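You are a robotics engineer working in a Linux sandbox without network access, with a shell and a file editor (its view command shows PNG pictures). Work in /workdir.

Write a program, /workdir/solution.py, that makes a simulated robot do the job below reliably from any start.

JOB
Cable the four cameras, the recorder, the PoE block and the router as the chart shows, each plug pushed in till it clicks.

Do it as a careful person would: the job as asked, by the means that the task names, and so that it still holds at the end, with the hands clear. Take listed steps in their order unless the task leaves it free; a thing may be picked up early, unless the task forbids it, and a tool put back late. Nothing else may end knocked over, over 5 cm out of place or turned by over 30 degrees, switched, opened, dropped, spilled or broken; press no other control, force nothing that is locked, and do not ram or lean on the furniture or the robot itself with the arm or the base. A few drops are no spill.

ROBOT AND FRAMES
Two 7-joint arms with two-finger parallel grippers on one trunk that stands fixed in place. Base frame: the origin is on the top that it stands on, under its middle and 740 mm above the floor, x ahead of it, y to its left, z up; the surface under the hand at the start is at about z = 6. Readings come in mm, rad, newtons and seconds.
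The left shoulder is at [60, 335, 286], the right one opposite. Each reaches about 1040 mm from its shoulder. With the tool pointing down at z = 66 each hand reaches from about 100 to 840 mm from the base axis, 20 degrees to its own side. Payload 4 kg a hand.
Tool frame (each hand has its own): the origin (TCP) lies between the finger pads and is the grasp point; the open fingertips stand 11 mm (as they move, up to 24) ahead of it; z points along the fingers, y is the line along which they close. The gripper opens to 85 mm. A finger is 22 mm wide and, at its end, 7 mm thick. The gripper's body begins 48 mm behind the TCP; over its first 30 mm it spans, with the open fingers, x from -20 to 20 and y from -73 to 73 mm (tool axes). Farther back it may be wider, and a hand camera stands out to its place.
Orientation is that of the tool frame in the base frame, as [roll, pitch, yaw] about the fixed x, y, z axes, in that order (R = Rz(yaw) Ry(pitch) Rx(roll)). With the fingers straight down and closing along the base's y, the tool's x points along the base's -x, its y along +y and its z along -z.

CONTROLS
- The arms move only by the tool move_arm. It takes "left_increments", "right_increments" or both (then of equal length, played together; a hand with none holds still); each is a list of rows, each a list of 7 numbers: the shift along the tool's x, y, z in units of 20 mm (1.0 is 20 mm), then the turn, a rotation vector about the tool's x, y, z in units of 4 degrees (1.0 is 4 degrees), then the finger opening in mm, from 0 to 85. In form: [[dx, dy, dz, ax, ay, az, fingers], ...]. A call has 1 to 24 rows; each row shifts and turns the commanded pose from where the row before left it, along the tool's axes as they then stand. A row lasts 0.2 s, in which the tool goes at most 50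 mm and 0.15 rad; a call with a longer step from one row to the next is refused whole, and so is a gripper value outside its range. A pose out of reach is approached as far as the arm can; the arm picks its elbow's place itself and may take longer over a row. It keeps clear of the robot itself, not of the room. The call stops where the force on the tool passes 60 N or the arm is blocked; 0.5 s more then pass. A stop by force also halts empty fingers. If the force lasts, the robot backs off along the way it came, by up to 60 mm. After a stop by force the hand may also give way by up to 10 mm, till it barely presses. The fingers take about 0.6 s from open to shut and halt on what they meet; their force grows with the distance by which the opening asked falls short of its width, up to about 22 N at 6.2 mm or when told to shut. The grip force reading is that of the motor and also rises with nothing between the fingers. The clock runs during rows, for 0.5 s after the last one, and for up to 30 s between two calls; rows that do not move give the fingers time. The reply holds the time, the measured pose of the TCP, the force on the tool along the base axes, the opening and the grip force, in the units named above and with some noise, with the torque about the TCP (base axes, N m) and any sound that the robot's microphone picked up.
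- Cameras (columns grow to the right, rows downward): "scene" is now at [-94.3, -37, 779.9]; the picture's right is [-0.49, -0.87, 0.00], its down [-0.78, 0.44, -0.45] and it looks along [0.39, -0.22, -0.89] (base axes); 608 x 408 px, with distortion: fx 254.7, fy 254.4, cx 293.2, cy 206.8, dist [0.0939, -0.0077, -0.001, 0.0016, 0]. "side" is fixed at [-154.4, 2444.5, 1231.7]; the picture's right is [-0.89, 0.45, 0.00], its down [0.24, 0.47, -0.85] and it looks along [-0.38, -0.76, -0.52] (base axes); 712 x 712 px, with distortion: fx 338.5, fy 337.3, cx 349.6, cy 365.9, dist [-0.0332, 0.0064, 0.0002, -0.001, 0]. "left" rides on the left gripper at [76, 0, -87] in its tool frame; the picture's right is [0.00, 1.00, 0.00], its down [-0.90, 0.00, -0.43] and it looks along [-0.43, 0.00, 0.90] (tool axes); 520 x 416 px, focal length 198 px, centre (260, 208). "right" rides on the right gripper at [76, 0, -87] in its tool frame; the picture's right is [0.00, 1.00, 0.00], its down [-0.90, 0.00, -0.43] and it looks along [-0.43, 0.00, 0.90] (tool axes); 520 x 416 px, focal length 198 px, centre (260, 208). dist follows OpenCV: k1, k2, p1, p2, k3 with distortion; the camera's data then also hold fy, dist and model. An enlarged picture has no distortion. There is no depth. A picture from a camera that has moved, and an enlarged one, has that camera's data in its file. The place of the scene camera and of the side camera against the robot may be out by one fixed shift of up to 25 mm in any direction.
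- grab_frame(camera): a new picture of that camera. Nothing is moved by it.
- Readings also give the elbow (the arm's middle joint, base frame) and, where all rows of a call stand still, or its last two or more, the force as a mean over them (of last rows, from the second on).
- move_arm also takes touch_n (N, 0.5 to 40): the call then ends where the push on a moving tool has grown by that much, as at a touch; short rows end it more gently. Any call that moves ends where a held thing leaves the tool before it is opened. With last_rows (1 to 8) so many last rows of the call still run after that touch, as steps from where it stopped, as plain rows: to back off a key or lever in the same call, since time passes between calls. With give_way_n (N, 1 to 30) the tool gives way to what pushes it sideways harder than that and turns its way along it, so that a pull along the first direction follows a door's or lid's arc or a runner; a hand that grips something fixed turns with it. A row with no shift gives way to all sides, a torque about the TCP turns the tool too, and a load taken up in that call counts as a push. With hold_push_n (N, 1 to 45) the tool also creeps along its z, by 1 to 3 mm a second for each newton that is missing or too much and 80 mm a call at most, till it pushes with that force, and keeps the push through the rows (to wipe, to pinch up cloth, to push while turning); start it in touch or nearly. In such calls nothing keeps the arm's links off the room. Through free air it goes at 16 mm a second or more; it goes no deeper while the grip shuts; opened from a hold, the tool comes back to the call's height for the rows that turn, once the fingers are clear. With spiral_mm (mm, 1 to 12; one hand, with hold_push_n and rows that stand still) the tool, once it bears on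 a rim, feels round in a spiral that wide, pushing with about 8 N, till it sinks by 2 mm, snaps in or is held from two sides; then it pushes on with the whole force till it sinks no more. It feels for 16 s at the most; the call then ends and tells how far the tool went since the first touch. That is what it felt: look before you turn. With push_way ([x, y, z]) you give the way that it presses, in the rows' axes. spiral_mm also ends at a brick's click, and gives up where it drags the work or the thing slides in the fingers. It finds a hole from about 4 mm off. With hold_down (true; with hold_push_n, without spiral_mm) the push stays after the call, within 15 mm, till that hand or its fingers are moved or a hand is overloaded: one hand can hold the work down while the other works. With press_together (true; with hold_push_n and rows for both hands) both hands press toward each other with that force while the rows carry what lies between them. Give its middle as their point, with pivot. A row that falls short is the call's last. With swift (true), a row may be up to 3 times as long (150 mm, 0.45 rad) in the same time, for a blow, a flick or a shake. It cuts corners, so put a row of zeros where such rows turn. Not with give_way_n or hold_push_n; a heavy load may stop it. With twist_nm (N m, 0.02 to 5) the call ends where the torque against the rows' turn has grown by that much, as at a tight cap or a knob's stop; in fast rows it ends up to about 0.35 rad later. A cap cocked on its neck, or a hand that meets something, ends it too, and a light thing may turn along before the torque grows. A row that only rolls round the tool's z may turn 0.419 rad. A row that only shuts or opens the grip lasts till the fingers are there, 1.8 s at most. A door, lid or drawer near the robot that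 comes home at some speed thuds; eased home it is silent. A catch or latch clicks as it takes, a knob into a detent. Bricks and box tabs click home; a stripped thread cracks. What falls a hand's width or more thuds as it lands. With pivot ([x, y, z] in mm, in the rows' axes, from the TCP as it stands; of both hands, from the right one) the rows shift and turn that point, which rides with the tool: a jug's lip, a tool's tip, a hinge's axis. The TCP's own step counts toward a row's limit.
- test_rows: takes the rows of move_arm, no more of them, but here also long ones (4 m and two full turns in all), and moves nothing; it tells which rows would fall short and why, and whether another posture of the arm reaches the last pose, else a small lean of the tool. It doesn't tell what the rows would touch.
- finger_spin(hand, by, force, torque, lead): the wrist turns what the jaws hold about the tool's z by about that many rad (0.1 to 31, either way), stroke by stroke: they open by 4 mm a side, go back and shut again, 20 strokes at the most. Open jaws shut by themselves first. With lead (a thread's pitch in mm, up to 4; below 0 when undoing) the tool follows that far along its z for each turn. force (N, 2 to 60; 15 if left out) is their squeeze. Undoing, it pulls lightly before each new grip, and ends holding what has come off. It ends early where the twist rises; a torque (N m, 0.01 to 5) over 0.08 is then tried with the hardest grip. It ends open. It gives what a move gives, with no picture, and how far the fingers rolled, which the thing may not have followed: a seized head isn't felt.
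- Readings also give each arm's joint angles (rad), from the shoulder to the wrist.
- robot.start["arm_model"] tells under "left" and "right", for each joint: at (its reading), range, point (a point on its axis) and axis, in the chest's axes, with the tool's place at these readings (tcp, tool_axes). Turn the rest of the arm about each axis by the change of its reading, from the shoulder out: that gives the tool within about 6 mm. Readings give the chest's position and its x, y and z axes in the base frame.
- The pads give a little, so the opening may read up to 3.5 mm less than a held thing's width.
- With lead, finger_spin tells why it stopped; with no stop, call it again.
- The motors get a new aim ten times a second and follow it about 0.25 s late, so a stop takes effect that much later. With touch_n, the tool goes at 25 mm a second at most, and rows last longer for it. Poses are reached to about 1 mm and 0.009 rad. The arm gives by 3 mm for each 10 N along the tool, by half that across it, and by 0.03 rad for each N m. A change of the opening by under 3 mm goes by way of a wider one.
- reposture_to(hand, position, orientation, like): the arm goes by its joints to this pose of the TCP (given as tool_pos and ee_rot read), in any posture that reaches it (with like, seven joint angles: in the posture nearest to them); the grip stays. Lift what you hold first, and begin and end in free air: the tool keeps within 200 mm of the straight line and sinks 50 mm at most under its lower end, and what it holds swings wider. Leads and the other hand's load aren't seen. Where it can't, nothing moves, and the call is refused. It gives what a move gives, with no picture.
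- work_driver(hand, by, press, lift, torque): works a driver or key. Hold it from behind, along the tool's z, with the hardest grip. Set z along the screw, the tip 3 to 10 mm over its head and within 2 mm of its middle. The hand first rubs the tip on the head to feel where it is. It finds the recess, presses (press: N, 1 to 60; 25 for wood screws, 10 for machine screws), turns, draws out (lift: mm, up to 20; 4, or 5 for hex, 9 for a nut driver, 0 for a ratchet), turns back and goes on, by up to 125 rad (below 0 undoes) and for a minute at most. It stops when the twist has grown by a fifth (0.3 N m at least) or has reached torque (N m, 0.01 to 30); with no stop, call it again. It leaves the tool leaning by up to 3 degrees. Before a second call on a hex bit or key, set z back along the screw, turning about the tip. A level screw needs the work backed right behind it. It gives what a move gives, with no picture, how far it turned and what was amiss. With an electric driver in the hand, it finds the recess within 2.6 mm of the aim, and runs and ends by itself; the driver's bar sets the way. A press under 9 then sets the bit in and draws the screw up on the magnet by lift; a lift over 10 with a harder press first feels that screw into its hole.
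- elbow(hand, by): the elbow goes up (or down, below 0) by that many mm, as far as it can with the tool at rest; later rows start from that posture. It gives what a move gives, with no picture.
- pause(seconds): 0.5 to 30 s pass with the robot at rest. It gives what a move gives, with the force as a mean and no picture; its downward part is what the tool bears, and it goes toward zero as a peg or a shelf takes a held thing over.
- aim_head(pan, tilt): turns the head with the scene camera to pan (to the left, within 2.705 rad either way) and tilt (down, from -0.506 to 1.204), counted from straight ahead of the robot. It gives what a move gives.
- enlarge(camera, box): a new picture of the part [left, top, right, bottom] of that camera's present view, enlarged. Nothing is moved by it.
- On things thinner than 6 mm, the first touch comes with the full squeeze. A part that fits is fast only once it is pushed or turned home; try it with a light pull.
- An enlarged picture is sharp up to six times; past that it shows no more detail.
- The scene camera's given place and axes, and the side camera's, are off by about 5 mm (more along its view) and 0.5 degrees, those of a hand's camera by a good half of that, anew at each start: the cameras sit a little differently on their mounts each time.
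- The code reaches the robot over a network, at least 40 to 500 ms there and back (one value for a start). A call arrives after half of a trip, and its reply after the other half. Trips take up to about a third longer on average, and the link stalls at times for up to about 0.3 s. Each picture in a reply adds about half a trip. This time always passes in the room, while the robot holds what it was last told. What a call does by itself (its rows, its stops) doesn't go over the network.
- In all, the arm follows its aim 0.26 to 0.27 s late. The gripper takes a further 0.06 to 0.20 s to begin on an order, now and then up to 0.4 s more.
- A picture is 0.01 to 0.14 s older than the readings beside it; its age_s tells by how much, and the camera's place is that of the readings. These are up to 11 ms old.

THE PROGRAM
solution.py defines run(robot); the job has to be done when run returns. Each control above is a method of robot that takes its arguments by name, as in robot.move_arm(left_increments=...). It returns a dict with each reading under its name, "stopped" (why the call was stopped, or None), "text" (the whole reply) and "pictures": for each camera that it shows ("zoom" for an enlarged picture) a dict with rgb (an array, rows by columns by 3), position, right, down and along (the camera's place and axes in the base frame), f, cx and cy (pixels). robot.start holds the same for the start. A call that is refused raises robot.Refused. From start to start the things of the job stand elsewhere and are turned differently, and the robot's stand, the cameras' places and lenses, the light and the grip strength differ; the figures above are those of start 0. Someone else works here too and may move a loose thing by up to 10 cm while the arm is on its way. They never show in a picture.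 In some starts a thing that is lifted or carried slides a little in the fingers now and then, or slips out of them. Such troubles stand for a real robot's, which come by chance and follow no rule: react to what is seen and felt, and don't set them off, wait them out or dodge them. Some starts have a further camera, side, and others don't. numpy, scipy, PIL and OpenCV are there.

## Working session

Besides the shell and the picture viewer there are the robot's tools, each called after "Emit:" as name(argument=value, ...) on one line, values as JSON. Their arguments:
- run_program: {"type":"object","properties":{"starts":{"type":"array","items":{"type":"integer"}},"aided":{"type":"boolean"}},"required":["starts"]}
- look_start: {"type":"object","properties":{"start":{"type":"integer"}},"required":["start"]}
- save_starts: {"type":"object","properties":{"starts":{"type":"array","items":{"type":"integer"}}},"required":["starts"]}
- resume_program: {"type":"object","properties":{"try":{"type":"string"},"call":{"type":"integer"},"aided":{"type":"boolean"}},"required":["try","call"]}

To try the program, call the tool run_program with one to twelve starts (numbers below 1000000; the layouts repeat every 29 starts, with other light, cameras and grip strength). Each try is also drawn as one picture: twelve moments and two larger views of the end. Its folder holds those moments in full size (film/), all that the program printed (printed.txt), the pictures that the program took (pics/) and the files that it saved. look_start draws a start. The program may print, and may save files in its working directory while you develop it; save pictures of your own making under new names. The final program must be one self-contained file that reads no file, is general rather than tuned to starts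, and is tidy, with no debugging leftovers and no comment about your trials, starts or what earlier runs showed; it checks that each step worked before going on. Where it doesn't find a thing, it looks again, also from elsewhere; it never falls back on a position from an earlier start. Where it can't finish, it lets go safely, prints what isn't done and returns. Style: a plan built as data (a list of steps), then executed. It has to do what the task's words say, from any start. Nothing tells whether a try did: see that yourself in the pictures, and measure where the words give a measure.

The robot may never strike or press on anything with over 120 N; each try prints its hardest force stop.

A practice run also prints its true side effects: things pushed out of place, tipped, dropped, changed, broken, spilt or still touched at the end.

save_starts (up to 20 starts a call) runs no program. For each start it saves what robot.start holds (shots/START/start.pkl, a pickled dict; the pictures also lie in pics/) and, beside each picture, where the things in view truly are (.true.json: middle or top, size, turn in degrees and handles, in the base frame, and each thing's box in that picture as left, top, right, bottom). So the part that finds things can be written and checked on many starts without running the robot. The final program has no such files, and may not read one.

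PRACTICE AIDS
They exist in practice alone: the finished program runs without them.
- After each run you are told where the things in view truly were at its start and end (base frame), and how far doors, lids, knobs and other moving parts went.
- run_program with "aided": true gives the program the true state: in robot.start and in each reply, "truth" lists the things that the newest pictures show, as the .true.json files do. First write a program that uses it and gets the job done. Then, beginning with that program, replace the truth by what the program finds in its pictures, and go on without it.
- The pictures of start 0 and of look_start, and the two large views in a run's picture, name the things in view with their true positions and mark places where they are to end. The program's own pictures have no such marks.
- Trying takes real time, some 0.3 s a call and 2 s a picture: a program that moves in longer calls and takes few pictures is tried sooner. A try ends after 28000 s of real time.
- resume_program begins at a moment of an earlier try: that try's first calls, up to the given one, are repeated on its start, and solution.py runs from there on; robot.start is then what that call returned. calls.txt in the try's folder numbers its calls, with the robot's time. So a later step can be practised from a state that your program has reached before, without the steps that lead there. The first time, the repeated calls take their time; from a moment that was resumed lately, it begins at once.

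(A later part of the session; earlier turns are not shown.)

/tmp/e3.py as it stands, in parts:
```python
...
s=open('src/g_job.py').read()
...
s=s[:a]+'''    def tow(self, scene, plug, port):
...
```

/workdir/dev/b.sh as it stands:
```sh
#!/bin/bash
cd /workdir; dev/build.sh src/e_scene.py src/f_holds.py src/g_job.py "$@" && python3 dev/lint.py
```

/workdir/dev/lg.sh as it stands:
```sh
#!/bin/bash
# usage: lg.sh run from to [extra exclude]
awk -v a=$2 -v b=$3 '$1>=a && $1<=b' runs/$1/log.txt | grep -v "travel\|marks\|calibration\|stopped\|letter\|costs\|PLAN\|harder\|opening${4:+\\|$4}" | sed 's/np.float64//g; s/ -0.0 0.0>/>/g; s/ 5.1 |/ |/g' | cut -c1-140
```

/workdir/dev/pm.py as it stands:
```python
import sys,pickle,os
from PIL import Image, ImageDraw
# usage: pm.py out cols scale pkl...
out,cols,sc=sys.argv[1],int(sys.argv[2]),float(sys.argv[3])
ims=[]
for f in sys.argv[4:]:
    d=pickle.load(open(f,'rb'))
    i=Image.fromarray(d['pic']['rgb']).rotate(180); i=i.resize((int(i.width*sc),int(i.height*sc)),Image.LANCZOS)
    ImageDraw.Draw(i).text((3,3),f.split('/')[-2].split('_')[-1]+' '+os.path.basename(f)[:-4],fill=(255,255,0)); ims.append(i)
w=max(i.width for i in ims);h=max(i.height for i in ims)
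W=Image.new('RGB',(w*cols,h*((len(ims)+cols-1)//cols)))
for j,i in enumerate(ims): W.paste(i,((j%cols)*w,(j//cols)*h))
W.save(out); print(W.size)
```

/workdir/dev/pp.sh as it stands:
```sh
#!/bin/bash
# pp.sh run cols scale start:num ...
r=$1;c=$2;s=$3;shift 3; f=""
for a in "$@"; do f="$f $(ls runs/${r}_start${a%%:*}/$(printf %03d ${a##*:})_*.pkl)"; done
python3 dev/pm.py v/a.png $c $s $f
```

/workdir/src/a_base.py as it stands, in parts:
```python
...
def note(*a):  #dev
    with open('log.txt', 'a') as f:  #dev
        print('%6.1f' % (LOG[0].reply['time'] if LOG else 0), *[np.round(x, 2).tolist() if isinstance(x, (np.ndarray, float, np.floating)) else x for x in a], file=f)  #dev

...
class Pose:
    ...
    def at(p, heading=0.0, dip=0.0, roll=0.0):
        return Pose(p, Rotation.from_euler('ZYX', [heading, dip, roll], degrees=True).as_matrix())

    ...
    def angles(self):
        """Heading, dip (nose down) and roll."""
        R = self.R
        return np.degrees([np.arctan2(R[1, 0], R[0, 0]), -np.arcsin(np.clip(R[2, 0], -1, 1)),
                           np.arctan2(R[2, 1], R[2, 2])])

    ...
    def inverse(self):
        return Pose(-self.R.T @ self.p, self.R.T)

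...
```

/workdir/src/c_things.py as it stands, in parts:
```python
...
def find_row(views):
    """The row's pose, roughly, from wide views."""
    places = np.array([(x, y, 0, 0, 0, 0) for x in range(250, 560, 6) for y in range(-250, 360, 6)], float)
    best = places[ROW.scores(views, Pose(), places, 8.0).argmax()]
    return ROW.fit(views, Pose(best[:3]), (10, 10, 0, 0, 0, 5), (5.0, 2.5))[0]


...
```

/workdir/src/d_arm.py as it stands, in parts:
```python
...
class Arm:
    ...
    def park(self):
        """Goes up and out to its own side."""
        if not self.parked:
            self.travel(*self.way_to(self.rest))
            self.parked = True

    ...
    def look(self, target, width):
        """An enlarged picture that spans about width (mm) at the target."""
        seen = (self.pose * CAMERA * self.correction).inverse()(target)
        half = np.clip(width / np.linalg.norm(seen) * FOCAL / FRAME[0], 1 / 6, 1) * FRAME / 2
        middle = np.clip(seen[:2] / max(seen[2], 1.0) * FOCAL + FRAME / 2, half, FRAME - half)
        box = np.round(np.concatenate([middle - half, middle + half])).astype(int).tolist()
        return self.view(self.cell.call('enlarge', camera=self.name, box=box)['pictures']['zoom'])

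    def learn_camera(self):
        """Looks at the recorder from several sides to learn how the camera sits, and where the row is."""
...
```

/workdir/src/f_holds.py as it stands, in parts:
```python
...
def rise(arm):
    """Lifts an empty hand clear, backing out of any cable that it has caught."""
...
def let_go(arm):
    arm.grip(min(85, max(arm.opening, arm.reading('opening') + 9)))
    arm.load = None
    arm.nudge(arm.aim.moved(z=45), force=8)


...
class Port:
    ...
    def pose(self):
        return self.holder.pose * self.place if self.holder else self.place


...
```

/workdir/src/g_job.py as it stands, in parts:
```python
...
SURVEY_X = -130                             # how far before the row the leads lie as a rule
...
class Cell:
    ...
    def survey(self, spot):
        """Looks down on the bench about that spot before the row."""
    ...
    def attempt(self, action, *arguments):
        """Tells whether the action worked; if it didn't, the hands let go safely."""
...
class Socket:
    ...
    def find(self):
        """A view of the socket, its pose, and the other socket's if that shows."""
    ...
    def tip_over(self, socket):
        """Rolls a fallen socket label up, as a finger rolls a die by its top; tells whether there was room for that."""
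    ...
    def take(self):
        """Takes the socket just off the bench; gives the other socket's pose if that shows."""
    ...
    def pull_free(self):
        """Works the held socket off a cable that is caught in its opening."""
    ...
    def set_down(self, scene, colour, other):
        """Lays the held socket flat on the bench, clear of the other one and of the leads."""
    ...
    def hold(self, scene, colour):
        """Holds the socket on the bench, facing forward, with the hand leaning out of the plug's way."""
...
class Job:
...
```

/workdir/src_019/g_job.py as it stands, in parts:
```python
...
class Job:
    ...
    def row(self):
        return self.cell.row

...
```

View /workdir/v/a.png

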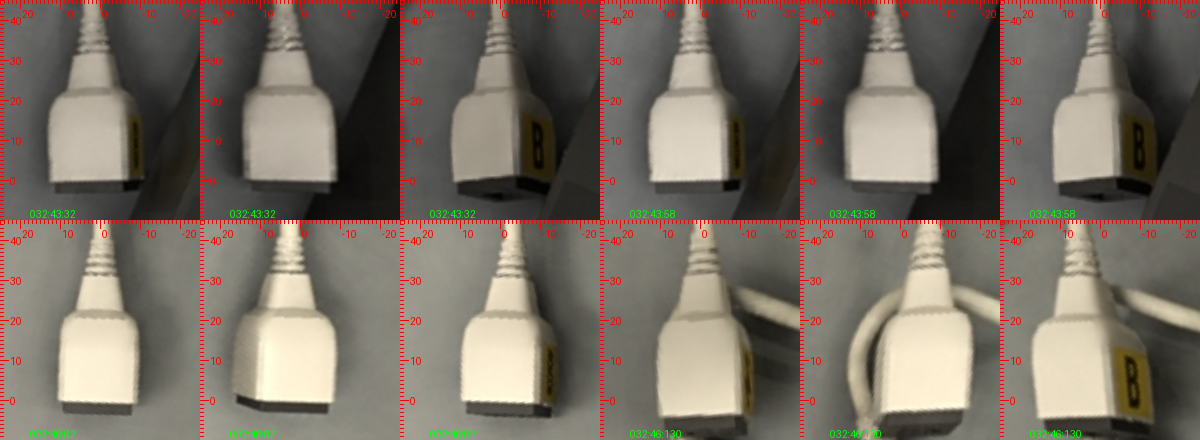

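```bash
cd /workdir && cp -r src src_033 && cat > src/z_tip.py <<'EOF'


CAP = 520
def run(robot):
    job = Job(robot); cell = job.cell
    arms = cell.left, cell.right
    cell.row = find_row([arm.look(arm.pose([0, 0, 200]), 2000) for arm in arms])
    cell.right.park(); cell.left.learn_camera()
    B, C = cell.sockets['camera B'], cell.sockets['camera C']
    scene = cell.survey((SURVEY_X, 200))
    cell.attempt(C.check_caught); note('CAUGHT', C.caught)
    def done(s):
        s.hold(scene, 'orange'); note('HELD', s.name); let_go(cell.left); rise(cell.left)
    def part():
        other = C.take(); C.pull_free(); C.set_down(scene, 'orange', other); let_go(cell.left); rise(cell.left); note('PARTED')
    def upset():
        view, socket, other = B.find()
        note('B IS', cell.row.inverse() * socket)
        if abs(socket.angles[2]) < 80:
            side = 1 if other is None or socket.p[1] > other.p[1] else -1
            note('UPSET', B.tip_over(socket * Pose.at((0, 0, 0), roll=90 * side)) or B.tip_over(socket * Pose.at((0, 0, 0), roll=-90 * side)))
    if C.caught:
        cell.attempt(part) or cell.attempt(part)
    cell.attempt(upset)
    cell.attempt(done, B) or cell.attempt(done, B)
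    note('END')
EOF
dev/b.sh src/z_tip.py; grep -n "def survey" -A10 src/g_job.py | grep arms_for
```

```text
undefined set()
unused defs set()
unknown self/arm attrs set()
unused globals set()
82-        arm = self.arms_for(middle[1])[0]
```

Emit:
run_program(starts=[62,71,72,75,77,81,101,104], aided=false)

```text
start 62: the program ran to its end; ended at 165 s after 90 calls; force stops 0; side effects: none; picture: runs/033_start62/film.png
truly, at the start (base frame, mm): white patch lead middle [198.0, -84.0, 5.0]; first white patch plug middle [265.0, -7.0, 5.0], turned -67.0 degrees; second white patch plug middle [301.0, -70.0, 5.0], turned -58.0 degrees; red patch lead middle [268.0, -213.0, 3.0]; first red patch plug middle [372.0, -193.0, 5.0], turned -105.0 degrees; second red patch plug middle [349.0, -282.0, 5.0], turned -105.0 degrees; orange patch lead middle [149.0, 90.0, 3.0]; first orange patch plug middle [249.0, 125.0, 5.0], turned -97.0 degrees; second orange patch plug middle [239.0, 34.0, 5.0], turned -96.0 degrees; black patch lead middle [202.0, -536.0, 3.0]; first black patch plug middle [278.0, -461.0, 5.0], turned -71.0 degrees; second black patch plug middle [308.0, -548.0, 5.0], turned -71.0 degrees; purple patch lead middle [267.0, -84.0, 3.0]; first purple patch plug middle [352.0, -18.0, 5.0], turned -78.0 degrees; second purple patch plug middle [369.0, -110.0, 5.0], turned -77.0 degrees; pink patch lead middle [223.0, -410.0, 3.0]
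truly, at the end (base frame, mm): white patch lead middle [198.0, -84.0, 5.0]; first white patch plug middle [265.0, -7.0, 5.0], turned -67.0 degrees; second white patch plug middle [301.0, -70.0, 5.0], turned -58.0 degrees; red patch lead middle [268.0, -213.0, 3.0]; first red patch plug middle [372.0, -193.0, 5.0], turned -105.0 degrees; second red patch plug middle [349.0, -282.0, 5.0], turned -105.0 degrees; orange patch lead middle [149.0, 90.0, 3.0]; first orange patch plug middle [249.0, 125.0, 5.0], turned -97.0 degrees; second orange patch plug middle [239.0, 34.0, 5.0], turned -96.0 degrees; black patch lead middle [202.0, -536.0, 3.0]; first black patch plug middle [278.0, -461.0, 5.0], turned -71.0 degrees; second black patch plug middle [308.0, -548.0, 5.0], turned -71.0 degrees; purple patch lead middle [267.0, -84.0, 3.0]; first purple patch plug middle [352.0, -18.0, 5.0], turned -78.0 degrees; second purple patch plug middle [369.0, -110.0, 5.0], turned -77.0 degrees; pink patch lead middle [223.0, -410.0, 3.0]

start 71: the program ran to its end; ended at 215 s after 114 calls; force stops 0; side effects: none; picture: runs/033_start71/film.png
truly, at the start (base frame, mm): white patch lead middle [121.0, 55.0, 3.0]; first white patch plug middle [210.0, 114.0, 5.0], turned -82.0 degrees; second white patch plug middle [223.0, 23.0, 5.0], turned -82.0 degrees; red patch lead middle [208.0, -147.0, 3.0]; first red patch plug middle [304.0, -100.0, 5.0], turned -90.0 degrees; second red patch plug middle [304.0, -192.0, 5.0], turned -90.0 degrees; orange patch lead middle [146.0, 220.0, 3.0]; first orange patch plug middle [250.0, 241.0, 5.0], turned -104.0 degrees; second orange patch plug middle [228.0, 152.0, 5.0], turned -104.0 degrees;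 black patch lead middle [213.0, -331.0, 3.0]; first black patch plug middle [319.0, -344.0, 5.0], turned -123.0 degrees; second black patch plug middle [269.0, -421.0, 5.0], turned -122.0 degrees; purple patch lead middle [209.0, -99.0, 6.0]; first purple patch plug middle [303.0, -51.0, 5.0], turned -89.0 degrees; second purple patch plug middle [305.0, -143.0, 5.0], turned -89.0 degrees; pink patch lead middle [140.0, -200.0, 5.0]
truly, at the end (base frame, mm): white patch lead middle [121.0, 55.0, 3.0]; first white patch plug middle [210.0, 114.0, 5.0], turned -82.0 degrees; second white patch plug middle [223.0, 23.0, 5.0], turned -82.0 degrees; red patch lead middle [208.0, -147.0, 3.0]; first red patch plug middle [304.0, -100.0, 5.0], turned -90.0 degrees; second red patch plug middle [304.0, -192.0, 5.0], turned -90.0 degrees; orange patch lead middle [146.0, 220.0, 3.0]; first orange patch plug middle [250.0, 241.0, 5.0], turned -104.0 degrees; second orange patch plug middle [228.0, 152.0, 5.0], turned -104.0 degrees; black patch lead middle [213.0, -331.0, 3.0]; first black patch plug middle [319.0, -344.0, 5.0], turned -123.0 degrees; second black patch plug middle [269.0, -421.0, 5.0], turned -122.0 degrees; purple patch lead middle [209.0, -99.0, 6.0]; first purple patch plug middle [303.0, -51.0, 5.0], turned -89.0 degrees; second purple patch plug middle [305.0, -143.0, 5.0], turned -89.0 degrees; pink patch lead middle [140.0, -200.0, 5.0]

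start 72: the program ran to its end; ended at 459 s after 206 calls; force stops 0; side effects: none; picture: runs/033_start72/film.png
truly, at the start (base frame, mm): white patch lead middle [201.0, 116.0, 3.0]; first white patch plug middle [307.0, 128.0, 5.0], turned -109.0 degrees; second white patch plug middle [277.0, 41.0, 5.0], turned -109.0 degrees; red patch lead middle [222.0, -237.0, 4.0]; first red patch plug middle [287.0, -150.0, 5.0], turned -61.0 degrees; second red patch plug middle [326.0, -231.0, 5.0], turned -61.0 degrees; orange patch lead middle [263.0, 286.0, 3.0]; first orange patch plug middle [358.0, 335.0, 5.0], turned -88.0 degrees; second orange patch plug middle [361.0, 243.0, 5.0], turned -88.0 degrees; black patch lead middle [180.0, -392.0, 3.0]; first black patch plug middle [285.0, -408.0, 5.0], turned -124.0 degrees; second black patch plug middle [234.0, -484.0, 5.0], turned -124.0 degrees; purple patch lead middle [245.0, -14.0, 3.0]; first purple patch plug middle [349.0, 24.0, 5.0], turned -99.0 degrees; second purple patch plug middle [334.0, -67.0, 5.0], turned -99.0 degrees; pink patch lead middle [244.0, -315.0, 6.0]
truly, at the end (base frame, mm): white patch lead middle [201.0, 116.0, 3.0]; first white patch plug middle [307.0, 128.0, 5.0], turned -109.0 degrees; second white patch plug middle [277.0, 41.0, 5.0], turned -109.0 degrees; red patch lead middle [222.0, -237.0, 4.0]; first red patch plug middle [287.0, -150.0, 5.0], turned -61.0 degrees; second red patch plug middle [326.0, -231.0, 5.0], turned -61.0 degrees; orange patch lead middle [263.0, 286.0, 3.0]; first orange patch plug middle [358.0, 335.0, 5.0], turned -88.0 degrees; second orange patch plug middle [361.0, 243.0, 5.0], turned -88.0 degrees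; black patch lead middle [180.0, -392.0, 3.0]; first black patch plug middle [285.0, -408.0, 5.0], turned -124.0 degrees; second black patch plug middle [234.0, -484.0, 5.0], turned -124.0 degrees; purple patch lead middle [245.0, -14.0, 3.0]; first purple patch plug middle [349.0, 24.0, 5.0], turned -99.0 degrees; second purple patch plug middle [334.0, -67.0, 5.0], turned -99.0 degrees; pink patch lead middle [244.0, -315.0, 6.0]

start 75: the program ran to its end; ended at 316 s after 183 calls; force stops 0; side effects: none; picture: runs/033_start75/film.png
truly, at the start (base frame, mm): white patch lead middle [149.0, 10.0, 5.0]; first white patch plug middle [255.0, -3.0, 5.0], turned -123.0 degrees; second white patch plug middle [203.0, -82.0, 5.0], turned -124.0 degrees; red patch lead middle [198.0, -241.0, 3.0]; first red patch plug middle [293.0, -194.0, 5.0], turned -89.0 degrees; second red patch plug middle [295.0, -286.0, 5.0], turned -89.0 degrees; orange patch lead middle [160.0, 219.0, 3.0]; first orange patch plug middle [265.0, 231.0, 5.0], turned -109.0 degrees; second orange patch plug middle [235.0, 144.0, 5.0], turned -109.0 degrees; black patch lead middle [104.0, -451.0, 3.0]; first black patch plug middle [198.0, -400.0, 5.0], turned -87.0 degrees; second black patch plug middle [203.0, -492.0, 5.0], turned -87.0 degrees; purple patch lead middle [186.0, -83.0, 3.0]; first purple patch plug middle [289.0, -54.0, 5.0], turned -100.0 degrees; second purple patch plug middle [273.0, -144.0, 5.0], turned -100.0 degrees; pink patch lead middle [166.0, -408.0, 5.0]
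truly, at the end (base frame, mm): white patch lead middle [149.0, 10.0, 5.0]; first white patch plug middle [255.0, -3.0, 5.0], turned -123.0 degrees; second white patch plug middle [203.0, -82.0, 5.0], turned -124.0 degrees; red patch lead middle [198.0, -241.0, 3.0]; first red patch plug middle [293.0, -194.0, 5.0], turned -89.0 degrees; second red patch plug middle [295.0, -286.0, 5.0], turned -89.0 degrees; orange patch lead middle [160.0, 219.0, 3.0]; first orange patch plug middle [265.0, 231.0, 5.0], turned -109.0 degrees; second orange patch plug middle [235.0, 144.0, 5.0], turned -109.0 degrees; black patch lead middle [104.0, -451.0, 3.0]; first black patch plug middle [198.0, -400.0, 5.0], turned -87.0 degrees; second black patch plug middle [203.0, -492.0, 5.0], turned -87.0 degrees; purple patch lead middle [186.0, -83.0, 3.0]; first purple patch plug middle [289.0, -54.0, 5.0], turned -100.0 degrees; second purple patch plug middle [273.0, -144.0, 5.0], turned -100.0 degrees; pink patch lead middle [166.0, -408.0, 5.0]

start 77: the program ran to its end; ended at 172 s after 98 calls; force stops 0; side effects: none; picture: runs/033_start77/film.png
truly, at the start (base frame, mm): white patch lead middle [186.0, 155.0, 3.0]; first white patch plug middle [292.0, 156.0, 5.0], turned -115.0 degrees; second white patch plug middle [254.0, 72.0, 5.0], turned -115.0 degrees; red patch lead middle [236.0, -76.0, 5.0]; first red patch plug middle [334.0, -28.0, 5.0], turned -89.0 degrees; second red patch plug middle [331.0, -124.0, 5.0], turned -91.0 degrees; orange patch lead middle [183.0, 315.0, 3.0]; first orange patch plug middle [278.0, 362.0, 5.0], turned -89.0 degrees; second orange patch plug middle [280.0, 270.0, 5.0], turned -89.0 degrees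; black patch lead middle [199.0, -258.0, 5.0]; first black patch plug middle [301.0, -220.0, 5.0], turned -96.0 degrees; second black patch plug middle [287.0, -320.0, 5.0], turned -99.0 degrees; purple patch lead middle [262.0, -17.0, 3.0]; first purple patch plug middle [363.0, 17.0, 5.0], turned -97.0 degrees; second purple patch plug middle [352.0, -74.0, 5.0], turned -97.0 degrees; pink patch lead middle [264.0, -208.0, 3.0]
truly, at the end (base frame, mm): white patch lead middle [186.0, 155.0, 3.0]; first white patch plug middle [292.0, 156.0, 5.0], turned -115.0 degrees; second white patch plug middle [254.0, 72.0, 5.0], turned -115.0 degrees; red patch lead middle [236.0, -76.0, 5.0]; first red patch plug middle [334.0, -28.0, 5.0], turned -89.0 degrees; second red patch plug middle [331.0, -124.0, 5.0], turned -91.0 degrees; orange patch lead middle [183.0, 315.0, 3.0]; first orange patch plug middle [278.0, 362.0, 5.0], turned -89.0 degrees; second orange patch plug middle [280.0, 270.0, 5.0], turned -89.0 degrees; black patch lead middle [199.0, -258.0, 5.0]; first black patch plug middle [301.0, -220.0, 5.0], turned -96.0 degrees; second black patch plug middle [287.0, -320.0, 5.0], turned -99.0 degrees; purple patch lead middle [262.0, -17.0, 3.0]; first purple patch plug middle [363.0, 17.0, 5.0], turned -97.0 degrees; second purple patch plug middle [352.0, -74.0, 5.0], turned -97.0 degrees; pink patch lead middle [264.0, -208.0, 3.0]

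start 81: the program ran to its end; ended at 163 s after 92 calls; force stops 0; side effects: none; picture: runs/033_start81/film.png
truly, at the start (base frame, mm): white patch lead middle [203.0, 107.0, 3.0]; first white patch plug middle [299.0, 155.0, 5.0], turned -89.0 degrees; second white patch plug middle [300.0, 63.0, 5.0], turned -89.0 degrees; red patch lead middle [189.0, -78.0, 3.0]; first red patch plug middle [286.0, -34.0, 5.0], turned -91.0 degrees; second red patch plug middle [284.0, -126.0, 5.0], turned -91.0 degrees; orange patch lead middle [219.0, 356.0, 3.0]; first orange patch plug middle [316.0, 400.0, 5.0], turned -91.0 degrees; second orange patch plug middle [314.0, 308.0, 5.0], turned -91.0 degrees; black patch lead middle [209.0, -391.0, 3.0]; first black patch plug middle [291.0, -324.0, 5.0], turned -77.0 degrees; second black patch plug middle [313.0, -413.0, 5.0], turned -77.0 degrees; purple patch lead middle [220.0, 49.0, 5.0]; first purple patch plug middle [312.0, 104.0, 5.0], turned -85.0 degrees; second purple patch plug middle [318.0, 12.0, 5.0], turned -84.0 degrees; pink patch lead middle [172.0, -184.0, 3.0]
truly, at the end (base frame, mm): white patch lead middle [203.0, 107.0, 3.0]; first white patch plug middle [299.0, 155.0, 5.0], turned -89.0 degrees; second white patch plug middle [300.0, 63.0, 5.0], turned -89.0 degrees; red patch lead middle [189.0, -78.0, 3.0]; first red patch plug middle [286.0, -34.0, 5.0], turned -91.0 degrees; second red patch plug middle [284.0, -126.0, 5.0], turned -91.0 degrees; orange patch lead middle [219.0, 356.0, 3.0]; first orange patch plug middle [316.0, 400.0, 5.0], turned -91.0 degrees; second orange patch plug middle [314.0, 308.0, 5.0], turned -91.0 degrees; black patch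 lead middle [209.0, -391.0, 3.0]; first black patch plug middle [291.0, -324.0, 5.0], turned -77.0 degrees; second black patch plug middle [313.0, -413.0, 5.0], turned -77.0 degrees; purple patch lead middle [220.0, 49.0, 5.0]; first purple patch plug middle [312.0, 104.0, 5.0], turned -85.0 degrees; second purple patch plug middle [318.0, 12.0, 5.0], turned -84.0 degrees; pink patch lead middle [172.0, -184.0, 3.0]

start 101: the program ran to its end; ended at 248 s after 147 calls; force stops 0; side effects: none; picture: runs/033_start101/film.png
truly, at the start (base frame, mm): white patch lead middle [201.0, 116.0, 3.0]; first white patch plug middle [307.0, 128.0, 5.0], turned -109.0 degrees; second white patch plug middle [277.0, 41.0, 5.0], turned -109.0 degrees; red patch lead middle [222.0, -237.0, 4.0]; first red patch plug middle [287.0, -150.0, 5.0], turned -61.0 degrees; second red patch plug middle [326.0, -231.0, 5.0], turned -61.0 degrees; orange patch lead middle [263.0, 286.0, 3.0]; first orange patch plug middle [358.0, 335.0, 5.0], turned -88.0 degrees; second orange patch plug middle [361.0, 243.0, 5.0], turned -88.0 degrees; black patch lead middle [180.0, -392.0, 3.0]; first black patch plug middle [285.0, -408.0, 5.0], turned -124.0 degrees; second black patch plug middle [234.0, -484.0, 5.0], turned -124.0 degrees; purple patch lead middle [245.0, -14.0, 3.0]; first purple patch plug middle [349.0, 24.0, 5.0], turned -99.0 degrees; second purple patch plug middle [334.0, -67.0, 5.0], turned -99.0 degrees; pink patch lead middle [244.0, -315.0, 6.0]
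truly, at the end (base frame, mm): white patch lead middle [201.0, 116.0, 3.0]; first white patch plug middle [307.0, 128.0, 5.0], turned -109.0 degrees; second white patch plug middle [277.0, 41.0, 5.0], turned -109.0 degrees; red patch lead middle [222.0, -237.0, 4.0]; first red patch plug middle [287.0, -150.0, 5.0], turned -61.0 degrees; second red patch plug middle [326.0, -231.0, 5.0], turned -61.0 degrees; orange patch lead middle [263.0, 286.0, 3.0]; first orange patch plug middle [358.0, 335.0, 5.0], turned -88.0 degrees; second orange patch plug middle [361.0, 243.0, 5.0], turned -88.0 degrees; black patch lead middle [180.0, -392.0, 3.0]; first black patch plug middle [285.0, -408.0, 5.0], turned -124.0 degrees; second black patch plug middle [234.0, -484.0, 5.0], turned -124.0 degrees; purple patch lead middle [245.0, -14.0, 3.0]; first purple patch plug middle [349.0, 24.0, 5.0], turned -99.0 degrees; second purple patch plug middle [334.0, -67.0, 5.0], turned -99.0 degrees; pink patch lead middle [244.0, -315.0, 6.0]

start 104: the program ran to its end; ended at 256 s after 140 calls; force stops 0; side effects: none; picture: runs/033_start104/film.png
truly, at the start (base frame, mm): white patch lead middle [149.0, 10.0, 5.0]; first white patch plug middle [255.0, -3.0, 5.0], turned -123.0 degrees; second white patch plug middle [203.0, -82.0, 5.0], turned -124.0 degrees; red patch lead middle [198.0, -241.0, 3.0]; first red patch plug middle [293.0, -194.0, 5.0], turned -89.0 degrees; second red patch plug middle [295.0, -286.0, 5.0], turned -89.0 degrees; orange patch lead middle [159.0, 219.0, 3.0]; first orange patch plug middle [265.0, 231.0, 5.0], turned -109.0 degrees; second orange patch plug middle [235.0, 144.0, 5.0], turned -109.0 degrees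; first black patch plug middle [198.0, -400.0, 5.0], turned -87.0 degrees; second black patch plug middle [203.0, -492.0, 5.0], turned -87.0 degrees; purple patch lead middle [186.0, -83.0, 3.0]; first purple patch plug middle [289.0, -54.0, 5.0], turned -100.0 degrees; second purple patch plug middle [273.0, -144.0, 5.0], turned -100.0 degrees; pink patch lead middle [166.0, -408.0, 5.0]; first pink patch plug middle [243.0, -333.0, 5.0], turned -71.0 degrees
truly, at the end (base frame, mm): white patch lead middle [149.0, 10.0, 5.0]; first white patch plug middle [255.0, -3.0, 5.0], turned -123.0 degrees; second white patch plug middle [203.0, -82.0, 5.0], turned -124.0 degrees; red patch lead middle [198.0, -241.0, 3.0]; first red patch plug middle [293.0, -194.0, 5.0], turned -89.0 degrees; second red patch plug middle [295.0, -286.0, 5.0], turned -89.0 degrees; orange patch lead middle [159.0, 219.0, 3.0]; first orange patch plug middle [265.0, 231.0, 5.0], turned -109.0 degrees; second orange patch plug middle [235.0, 144.0, 5.0], turned -109.0 degrees; black patch lead middle [104.0, -451.0, 3.0]; first black patch plug middle [198.0, -400.0, 5.0], turned -87.0 degrees; second black patch plug middle [203.0, -492.0, 5.0], turned -87.0 degrees; purple patch lead middle [186.0, -83.0, 3.0]; first purple patch plug middle [289.0, -54.0, 5.0], turned -100.0 degrees; second purple patch plug middle [273.0, -144.0, 5.0], turned -100.0 degrees; pink patch lead middle [166.0, -408.0, 5.0]
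```

```bash
cd /workdir; for s in 62 71 72 75 77 81 101 104; do echo "== $s"; grep "CAUGHT\|PULLED\|PARTED\|B IS\|UPSET\|TIP OVER\|tipped\|fallen\|TROUBLE\|HELD\|SLIDE\|gripped as\|HEARD" runs/033_start$s/log.txt | cut -c1-150; done
```

```text
== 62
  26.5 CAUGHT True
  37.3 gripped as False <150.1 90.1 8.2 | 5.3 -0.0 0.0>
  53.9 PULLED True
  67.6 PARTED
  69.5 B IS <96.2 111.3 8.2 | -19.1 -0.0 0.0>
  88.4 TIP OVER <96.2 111.3 8.2 | -19.1 -0.0 -90.0> 0 20 [0.87, -2.12, -1.58] [-0.8, 0.5, 1.1]
  94.7 tipped [0.83, 0.48, -3.38] [0.0, 0.2, -0.1]
  94.7 #14 tipped
  98.6 UPSET True
 118.2 gripped as False <98.7 107.9 8.2 | -15.9 -0.0 0.0>
 156.2 HELD camera B
== 71
  31.0 CAUGHT True
  40.6 gripped as False <145.8 88.7 8.2 | -0.7 -0.0 0.0>
  55.3    HEARD thud, thud
  61.4 PULLED True
  76.2 PARTED
  77.8 B IS <13.8 107.3 8.2 | -5.9 -0.0 0.0>
  87.2 TIP OVER <13.8 107.3 8.2 | -5.9 -0.0 90.0> 0 20 [-0.65, 0.43, -0.98] [0.6, -0.2, 1.0]
  94.0 tipped [0.48, 0.34, -3.28] [0.4, -0.2, -1.6]
  94.0 #14 tipped
  98.2 UPSET True
 108.8 gripped as False <15.6 101.2 11.3 | -2.5 -0.0 0.0>
 146.7 TROUBLE the socket of camera B found no flat place
 166.3 gripped as False <16.1 80.2 11.2 | 9.1 -0.0 0.0>
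 205.2 HELD camera B
== 72
  47.9 CAUGHT True
  72.4 gripped as False <141.8 88.4 8.4 | 12.1 -0.0 0.0>
  91.5    HEARD thud
  97.4 PULLED True
 122.0 TROUBLE the socket of camera C found no flat place
 144.1 gripped as True <50.2 96.4 13.5 | 6.8 -0.0 -11.8>
 165.5 PULLED True
 190.2 TROUBLE the socket of camera C found no flat place
 216.8 fallen <51.4 40.9 10.8 | 25.9 -0.0 0.0> 11.24 124 0
 216.8 B IS <41.0 35.8 8.4 | 25.9 -0.0 90.0>
 228.1 fallen <51.3 40.6 10.8 | 25.9 -0.0 0.0> 11.4 127 0
 244.4 TIP OVER <40.8 35.5 8.4 | 25.9 -0.0 90.0> 0 20 [-0.9, -0.44, 1.22] [0.3, -0.3, 0.0]
 252.5 tipped [0.07, 0.38, -0.08] [0.3, 0.2, -0.4]
 252.5 #23 tipped
 275.9 fallen <51.7 40.7 10.8 | 25.9 -0.0 0.0> 11.41 137 0
 291.7 TIP OVER <41.3 35.6 8.4 | 25.9 -0.0 90.0> 0 20 [0.43, 0.74, 1.42] [0.6, -0.3, 1.0]
 299.9 tipped [1.1, 0.56, 0.42] [0.2, -0.4, 1.2]
 299.9 #28 tipped
 323.6 fallen <52.2 40.2 10.8 | 25.9 -0.0 0.0> 11.63 119 0
 332.0 SLIDE 41.73 35.17 [-15.06, 44.98, 0.0] [1.19, 0.29, 7.3]
 348.0 fallen <50.3 41.7 10.8 | 25.9 -0.0 0.0> 11.4 112 0
 348.0 TROUBLE the hand has no room at the socket of camera B
 359.4 fallen <50.3 41.7 10.8 | 22.9 -0.0 0.0> 11.4 117 0
 375.0 TIP OVER <39.6 37.1 8.4 | 22.9 -0.0 90.0> 0 20 [0.27, 0.47, 2.32] [0.8, 0.0, -0.5]
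 383.1 tipped [-0.3, -0.34, -0.18] [0.1, 0.6, 0.2]
 383.1 #39 tipped
 415.9 SLIDE 40.61 29.12 [-15.06, 44.98, 0.0] [-0.77, 0.89, 9.64]
 441.4 SLIDE 40.81 29.08 [-15.06, 44.98, 0.0] [-0.27, 0.73, 10.48]
 457.6 fallen <50.3 42.0 10.8 | 25.9 -0.0 0.0> 11.41 138 0
 457.6 TROUBLE the hand has no room at the socket of camera B
== 75
  48.0 CAUGHT True
  58.9 gripped as False <145.0 87.7 8.5 | 10.7 -0.0 0.0>
  83.3 PULLED True
  98.5 TROUBLE the socket of camera C found no flat place
 115.4 gripped as True <58.3 120.1 14.3 | -7.5 -0.0 0.0>
 132.3 PULLED True
 147.4 TROUBLE the socket of camera C found no flat place
 157.6 B IS <56.1 142.6 8.5 | -20.2 -0.0 0.0>
 165.8 TIP OVER <56.1 142.6 8.5 | -20.2 -0.0 -90.0> 180 -20 [-0.8, 0.03, 3.42] [0.0, 0.1, -0.6]
 172.4 tipped [-0.73, -0.46, 2.22] [-0.6, -0.3, 0.7]
 172.4 #18 tipped
 176.5 UPSET True
 186.6 SLIDE 58.3 142.62 [-15.08, -44.97, 0.0] [0.01, -0.61, 8.91]
 199.2 SLIDE 51.89 137.5 [-15.08, -44.97, 0.0] [0.81, -0.07, 8.82]
 216.3 fallen <28.3 91.2 10.9 | -6.9 -0.0 0.0> 10.11 44 0
 226.8 gripped as True <16.6 91.2 8.5 | -6.9 -0.0 0.0>
 262.1 TROUBLE the socket of camera B does not sit well in the fingers
 280.8 SLIDE 62.28 149.62 [-15.08, -44.97, 0.0] [0.94, -0.12, 8.36]
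 294.6 SLIDE 59.7 145.1 [-15.08, -44.97, 0.0] [0.18, 0.11, 8.61]
 308.4 SLIDE 54.73 139.73 [-15.08, -44.97, 0.0] [0.77, -0.48, 8.52]
 315.9 TROUBLE the hand has no room at the socket of camera B
== 77
  33.6 CAUGHT True
  44.9 gripped as False <148.3 90.3 8.8 | 0.7 -0.0 0.0>
  62.2 PULLED True
  76.1 PARTED
  77.9 B IS <102.6 87.1 8.9 | -15.1 -0.0 0.0>
  96.0 TIP OVER <102.6 87.1 8.9 | -15.1 -0.0 -90.0> 0 6 [0.47, -0.54, -1.82] [-0.8, 0.0, 0.5]
 102.5 tipped [-0.26, -0.65, -2.41] [1.3, 0.6, 0.9]
 102.5 #14 tipped
 106.5 UPSET True
 123.7 gripped as False <101.6 84.3 8.8 | -8.0 -0.0 0.0>
 163.3 HELD camera B
== 81
  39.2 CAUGHT True
  50.3 gripped as False <147.2 90.3 8.3 | 7.7 -0.0 0.0>
  70.5 PULLED True
  84.0 PARTED
  85.9 B IS <105.7 65.9 8.4 | 17.2 -0.0 0.0>
  96.3 TIP OVER <105.7 65.9 8.4 | 17.2 -0.0 90.0> 0 6 [0.44, 0.11, -1.72] [-0.8, 0.6, 1.6]
 102.7 tipped [-0.71, 0.57, -2.91] [0.0, 0.0, -0.3]
 102.7 #14 tipped
 106.7 UPSET True
 117.5 gripped as False <106.1 71.2 12.6 | 12.5 -0.0 0.0>
 153.9 HELD camera B
== 101
  38.4 CAUGHT True
  53.6 gripped as False <142.2 88.6 8.2 | 12.3 -0.0 0.0>
  69.9    HEARD thud
  69.9 PULLED True
  86.7 TROUBLE the socket of camera C found no flat place
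 103.9 gripped as False <43.3 102.7 8.2 | -2.7 -0.0 0.0>
 124.1 PULLED True
 139.2 PARTED
 140.5 B IS <39.6 65.6 8.1 | -18.2 -0.0 0.0>
 149.1 TIP OVER <39.6 65.6 8.1 | -18.2 -0.0 90.0> 0 20 [-0.73, -0.11, -0.78] [-0.2, 0.6, 0.6]
 153.8 tipped [-1.48, -7.62, 7.22] [-0.2, 0.0, 3.6]
 153.8 #19 tipped
 157.6 UPSET True
 170.4 gripped as True <42.5 83.8 12.2 | -24.5 0.0 21.4>
 208.1 HELD camera B
 213.2 TROUBLE the left hand lost what it held
 228.3 gripped as True <41.9 78.8 12.3 | -19.9 -0.0 22.6>
 242.4 TROUBLE something lay in the fingers' way
== 104
  40.1 CAUGHT True
  48.7 gripped as False <144.6 87.1 8.9 | 10.4 -0.0 0.0>
  65.3 TROUBLE the left hand lost what it held
  78.0 gripped as True <82.0 65.3 17.2 | 34.5 -0.0 -31.3>
  95.8 PULLED True
 123.0 TROUBLE the socket of camera C found no flat place
 134.9 B IS <43.4 27.7 8.7 | 29.8 -0.0 0.0>
 150.1 TIP OVER <43.4 27.7 8.7 | 29.8 -0.0 90.0> 0 20 [0.09, 0.03, -0.28] [-0.1, 0.0, 0.8]
 155.4 tipped [3.78, -5.8, 7.12] [-1.3, 1.3, 2.1]
 155.4 #17 tipped
 159.7 UPSET True
 173.9 SLIDE 41.81 27.16 [-15.01, 45.0, 0.0] [0.0, 0.56, 12.84]
 188.3 SLIDE 41.99 27.15 [-15.01, 45.0, 0.0] [0.1, 0.12, 13.73]
 202.7 SLIDE 41.9 27.52 [-15.01, 45.0, 0.0] [-0.71, 1.26, 9.82]
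 210.5 TROUBLE the hand has no room at the socket of camera B
 218.9 SLIDE 41.52 27.02 [-15.01, 45.0, 0.0] [1.63, 0.91, 11.8]
 233.5 SLIDE 41.36 26.94 [-15.01, 45.0, 0.0] [0.27, 0.85, 12.81]
 247.7 SLIDE 41.62 26.82 [-15.01, 45.0, 0.0] [-0.53, 0.64, 12.95]
 255.3 TROUBLE the hand has no room at the socket of camera B
```

```bash
cd /workdir && for s in 72 75 104 101 62; do echo $s $(ls runs/033_start$s/*.pkl | xargs -n1 basename | grep -v cal | sed 's/.pkl//' | tr '\n' ' '); done; dev/lg.sh 033_start72 40 260 "steered\|press \|#" | head -90
```

```text
72 006_survey 007_sockets 008_sockets 009_socket 010_raised 011_parted 012_sockets 013_socket 014_raised 015_parted 016_sockets 017_sockets 018_sockets 019_sockets 020_sockets 021_sockets 022_tip 023_tipped 024_sockets 025_sockets 026_sockets 027_tip 028_tipped 029_sockets 030_sockets 031_sockets 032_sockets 033_sockets 034_sockets 035_sockets 036_sockets 037_sockets 038_tip 039_tipped 040_sockets 041_sockets 042_sockets 043_sockets 044_sockets 045_sockets 046_sockets 047_sockets 048_sockets trace
75 006_survey 007_sockets 008_sockets 009_socket 010_raised 011_parted 012_sockets 013_socket 014_raised 015_parted 016_sockets 017_tip 018_tipped 019_sockets 020_sockets 021_sockets 022_sockets 023_sockets 024_holder 025_sockets 026_sockets 027_sockets 028_sockets trace
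104 006_survey 007_sockets 008_sockets 009_socket 010_raised 011_sockets 012_socket 013_raised 014_parted 015_sockets 016_tip 017_tipped 018_sockets 019_sockets 020_sockets 021_sockets 022_sockets 023_sockets 024_sockets 025_sockets trace
101 006_survey 007_sockets 008_sockets 009_socket 010_raised 011_parted 012_sockets 013_socket 014_slid 015_raised 016_parted 017_sockets 018_tip 019_tipped 020_sockets 021_socket 022_slid 023_holder 024_sockets 025_socket trace
62 006_survey 007_sockets 008_sockets 009_socket 010_raised 011_parted 012_sockets 013_tip 014_tipped 015_sockets 016_socket 017_holder trace
  47.9 socket <98.8 90.8 8.5 | -11.9 -0.1 -8.0> 0.77
  47.9 socket <142.5 89.0 8.4 | 13.2 -0.1 4.6> 0.77
  47.9 CAUGHT True
  50.7 socket <98.8 90.7 8.5 | -11.9 -0.1 -8.3> 0.78
  50.7 socket <142.5 88.7 8.4 | 12.7 -0.1 3.0> 0.77
  72.4 socket near <141.8 88.4 9.6 | 12.1 1.4 0.9> 0.8 lean 20
  72.4 gripped as False <141.8 88.4 8.4 | 12.1>
  72.4 entry 0.0 28 0
  80.9 take left 21.0 [0.06, -0.99, 0.06] [0.4, -1.1, 2.9] 2.3
  91.5    HEARD thud
  97.4 PULLED True
 103.8 landed <10.3 70.4 12.5 | -0.1 0.1 -0.0> [0.7, -0.2, 1.2]
 111.9 landed <11.0 88.2 12.5 | 0.0 -0.3 -0.0> [-0.3, 0.0, 0.5]
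 119.9 landed <14.7 103.9 12.5 | -0.0 0.2 0.0> [1.0, -0.2, 0.9]
 122.0 TROUBLE the socket of camera C found no flat place
 136.6 socket <47.0 103.8 9.3 | 7.6 0.5 21.9> 0.78
 144.1 socket near <51.2 96.3 10.0 | 6.8 -18.1 -21.8> 0.79 lean 10
 144.1 gripped as True <50.2 96.4 13.5 | 6.8 -0.0 -11.8>
 144.1 entry 0 35 0
 153.7 take left 20.9 [0.2, 0.29, 0.18] [0.4, -0.4, 0.2] 3.0
 165.5 PULLED True
 171.7 landed <9.4 69.6 11.7 | 0.2 0.1 -0.2> [0.1, -0.7, 0.3]
 180.0 landed <12.0 87.0 11.5 | 0.1 -0.0 0.3> [0.7, -0.6, 0.3]
 188.2 landed <15.5 104.8 11.5 | -0.0 0.1 -0.2> [-0.1, -0.8, 0.9]
 190.2 TROUBLE the socket of camera C found no flat place
 204.3 socket <36.1 109.0 9.2 | 0.0 -0.0 21.8> 0.76
 212.7 socket <35.9 100.9 9.0 | -6.8 -1.3 -21.7> 0.79
 216.8 socket <36.5 103.8 8.6 | 0.7 0.1 -12.1> 0.69
 216.8 socket <41.2 39.2 11.8 | 7.4 -9.4 58.0> 0.54
 216.8 fallen <51.4 40.9 10.8 | 25.9> 11.24 124 0
 216.8 B IS <41.0 35.8 8.4 | 25.9 -0.0 90.0>
 220.8 socket <36.0 108.9 9.2 | -0.2 0.0 21.7> 0.78
 224.0 socket <35.8 100.8 9.0 | -6.9 -1.3 -21.8> 0.79
 228.1 socket <36.5 104.0 8.6 | 0.4 0.0 -11.1> 0.69
 228.1 socket <41.3 22.6 12.5 | 5.7 5.6 -43.0> 0.52
 228.1 fallen <51.3 40.6 10.8 | 25.9> 11.4 127 0
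 244.4 TIP OVER <40.8 35.5 8.4 | 25.9 -0.0 90.0> 0 20 [-0.9, -0.44, 1.22] [0.3, -0.3, 0.0]
 252.5 tipped [0.07, 0.38, -0.08] [0.3, 0.2, -0.4]
```

```bash
cd /workdir && dev/pp.sh 033 4 0.75 72:7 72:9 72:10 72:11 72:12 72:13 72:14 72:15 72:16 72:18 72:22 72:23
```

```text
(1560, 936)
```

View /workdir/v/a.png

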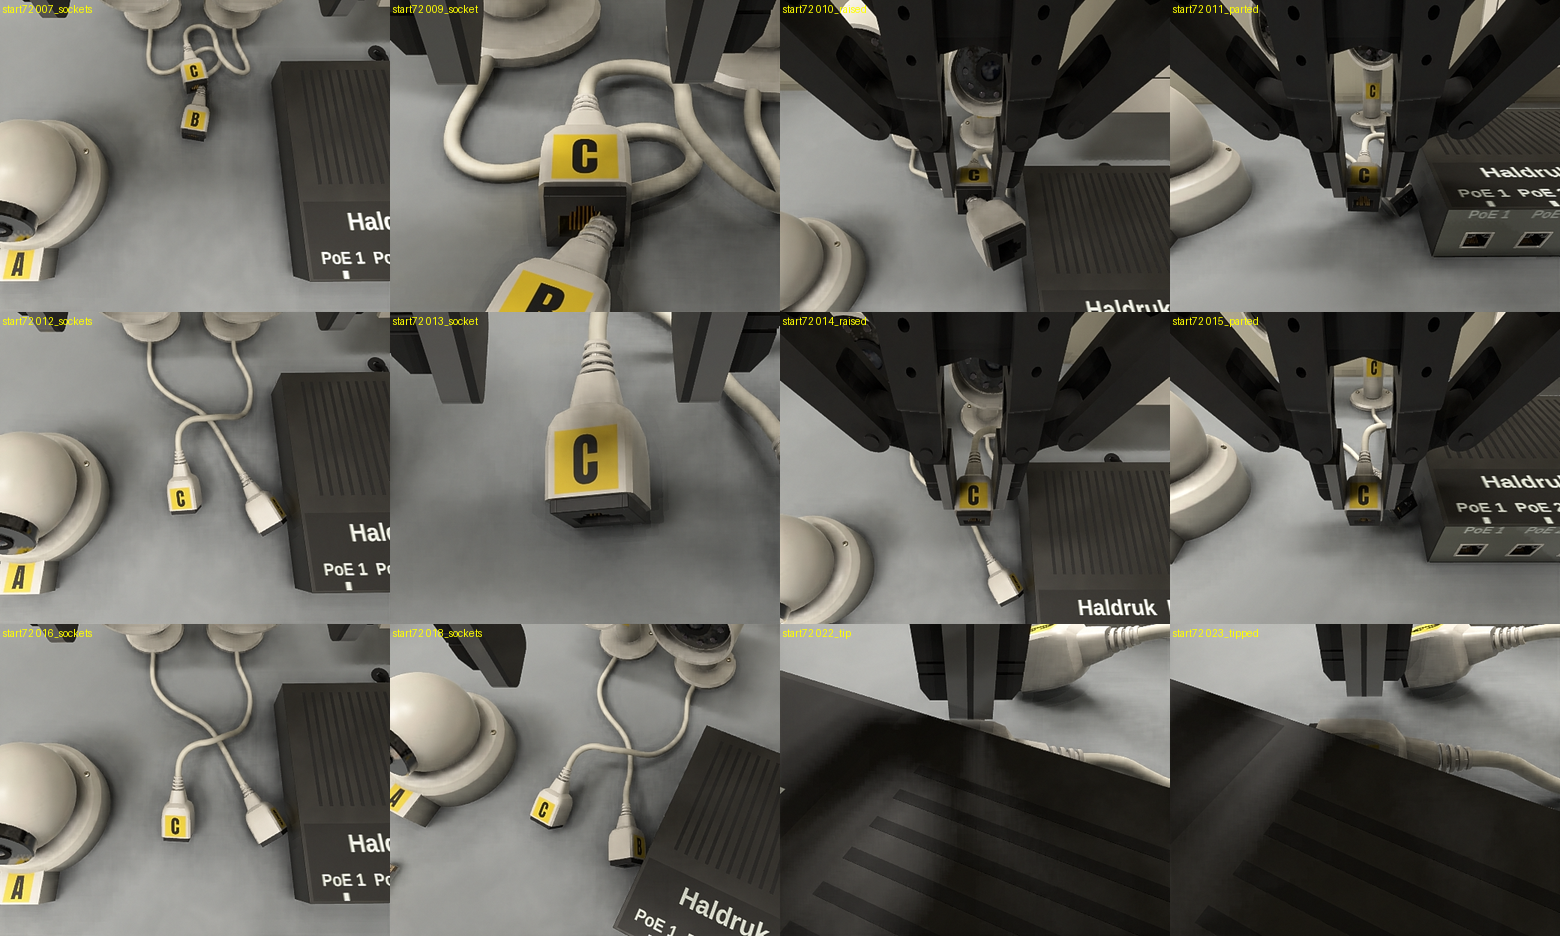

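```bash
cd /workdir && dev/pp.sh 033 5 0.6 62:13 62:14 71:13 71:14 77:13 77:14 81:13 81:14 101:18 101:19 75:10 75:11 75:12 75:16 75:21 104:10 104:11 104:13 104:14 104:15; cat src/c_things.py | head -60
```

```text
(1560, 996)


# ---------------------------------------------------------------- the things on the bench
# The row of devices has its origin on the bench, under the recorder's port PoE 1.

RECORDER_TOP = 41.2
RECORDER_MARKS = np.array([[3.5, y, RECORDER_TOP] for y in (0, -32, -64, -96, -160)])

ROW = (Pattern()
       .panel((0, 152), (-184, 24), RECORDER_TOP, -BRIGHT, 12)
       .panel((0, 92), (-317, -209), 34.0, BRIGHT, 10)
       .panel((0, 80), (-453, -341), 34.0, BLUE - BRIGHT, 10))

MARKS = Pattern()
for mark in RECORDER_MARKS:
    MARKS.panel((mark[0] - 2.1, mark[0] + 2.1), (mark[1] - 1.6, mark[1] + 1.6), RECORDER_TOP, BRIGHT, 1.0)

PORTS = {'camera A': (0, 204, 14.2), 'recorder PoE 1': (0, 0, 16.2), 'recorder PoE 2': (0, -32, 16.2),
         'recorder PoE 3': (0, -64, 16.2), 'recorder LAN': (0, -160, 16.2), 'router 1': (0, -232, 16.2),
         'router 2': (0, -264, 16.2), 'PoE block uplink': (0, -366, 16.2), 'PoE block 1': (0, -404, 16.2),
         'camera D': (0, -530, 14.2)}
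OPENING = Pattern().panel(0, (-6.3, 6.3), (-4.1, 7.0), -BRIGHT, 1.0)

# What stands about the row and has to be kept clear of: a box's lowest and highest corner, and a radius around it.
FAR = 2000
OBSTACLES = np.array([
    (-FAR, -FAR, -FAR, FAR, -640, FAR, 0),    # side wall
    (340, -FAR, -FAR, FAR, FAR, FAR, 0),      # back wall
    (-FAR, -FAR, -FAR, FAR, FAR, 0, 0),       # bench
    (195, -520, 0, FAR, 0, 360, 0),           # chart
    (183, 26, 74, FAR, 157, 124, 8),          # bullet cameras: bodies and feet
    (200, 18, 0, FAR, 165, 74, 0),
    (65, 204, 0, 65, 204, 15, 43),            # dome camera A: foot, ball and port
    (65, 204, 0, 65, 204, 59, 34),
    (0, 192, 0, 30, 216, 27, 0),
    (65, -530, 0, 65, -530, 15, 43),          # dome camera D
    (65, -530, 0, 65, -530, 59, 34),
    (0, -542, 0, 30, -518, 27, 0),
    (0, -455, 0, 152, 24, 42, 0),             # recorder, router and PoE block
    (20, 385, 0, FAR, FAR, 330, 0),           # the neighbouring job's chart
], float)


def room_at(points):
    """How far points in the row's frame are from the nearest obstacle."""
    points = np.asarray(points)[..., None, :]
    outside = np.maximum(np.maximum(OBSTACLES[:, :3] - points, points - OBSTACLES[:, 3:6]), 0)
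    return (np.linalg.norm(outside, axis=-1) - OBSTACLES[:, 6]).min(-1)


def find_row(views):
    """The row's pose, roughly, from wide views."""
    places = np.array([(x, y, 0, 0, 0, 0) for x in range(250, 560, 6) for y in range(-250, 360, 6)], float)
    best = places[ROW.scores(views, Pose(), places, 8.0).argmax()]
    return ROW.fit(views, Pose(best[:3]), (10, 10, 0, 0, 0, 5), (5.0, 2.5))[0]


def find_marks(view, row, slack):
    """The white marks over the recorder's ports that the view shows, and their pixels."""
    steps = np.arange(-slack, slack + 0.1, 1.1)
```

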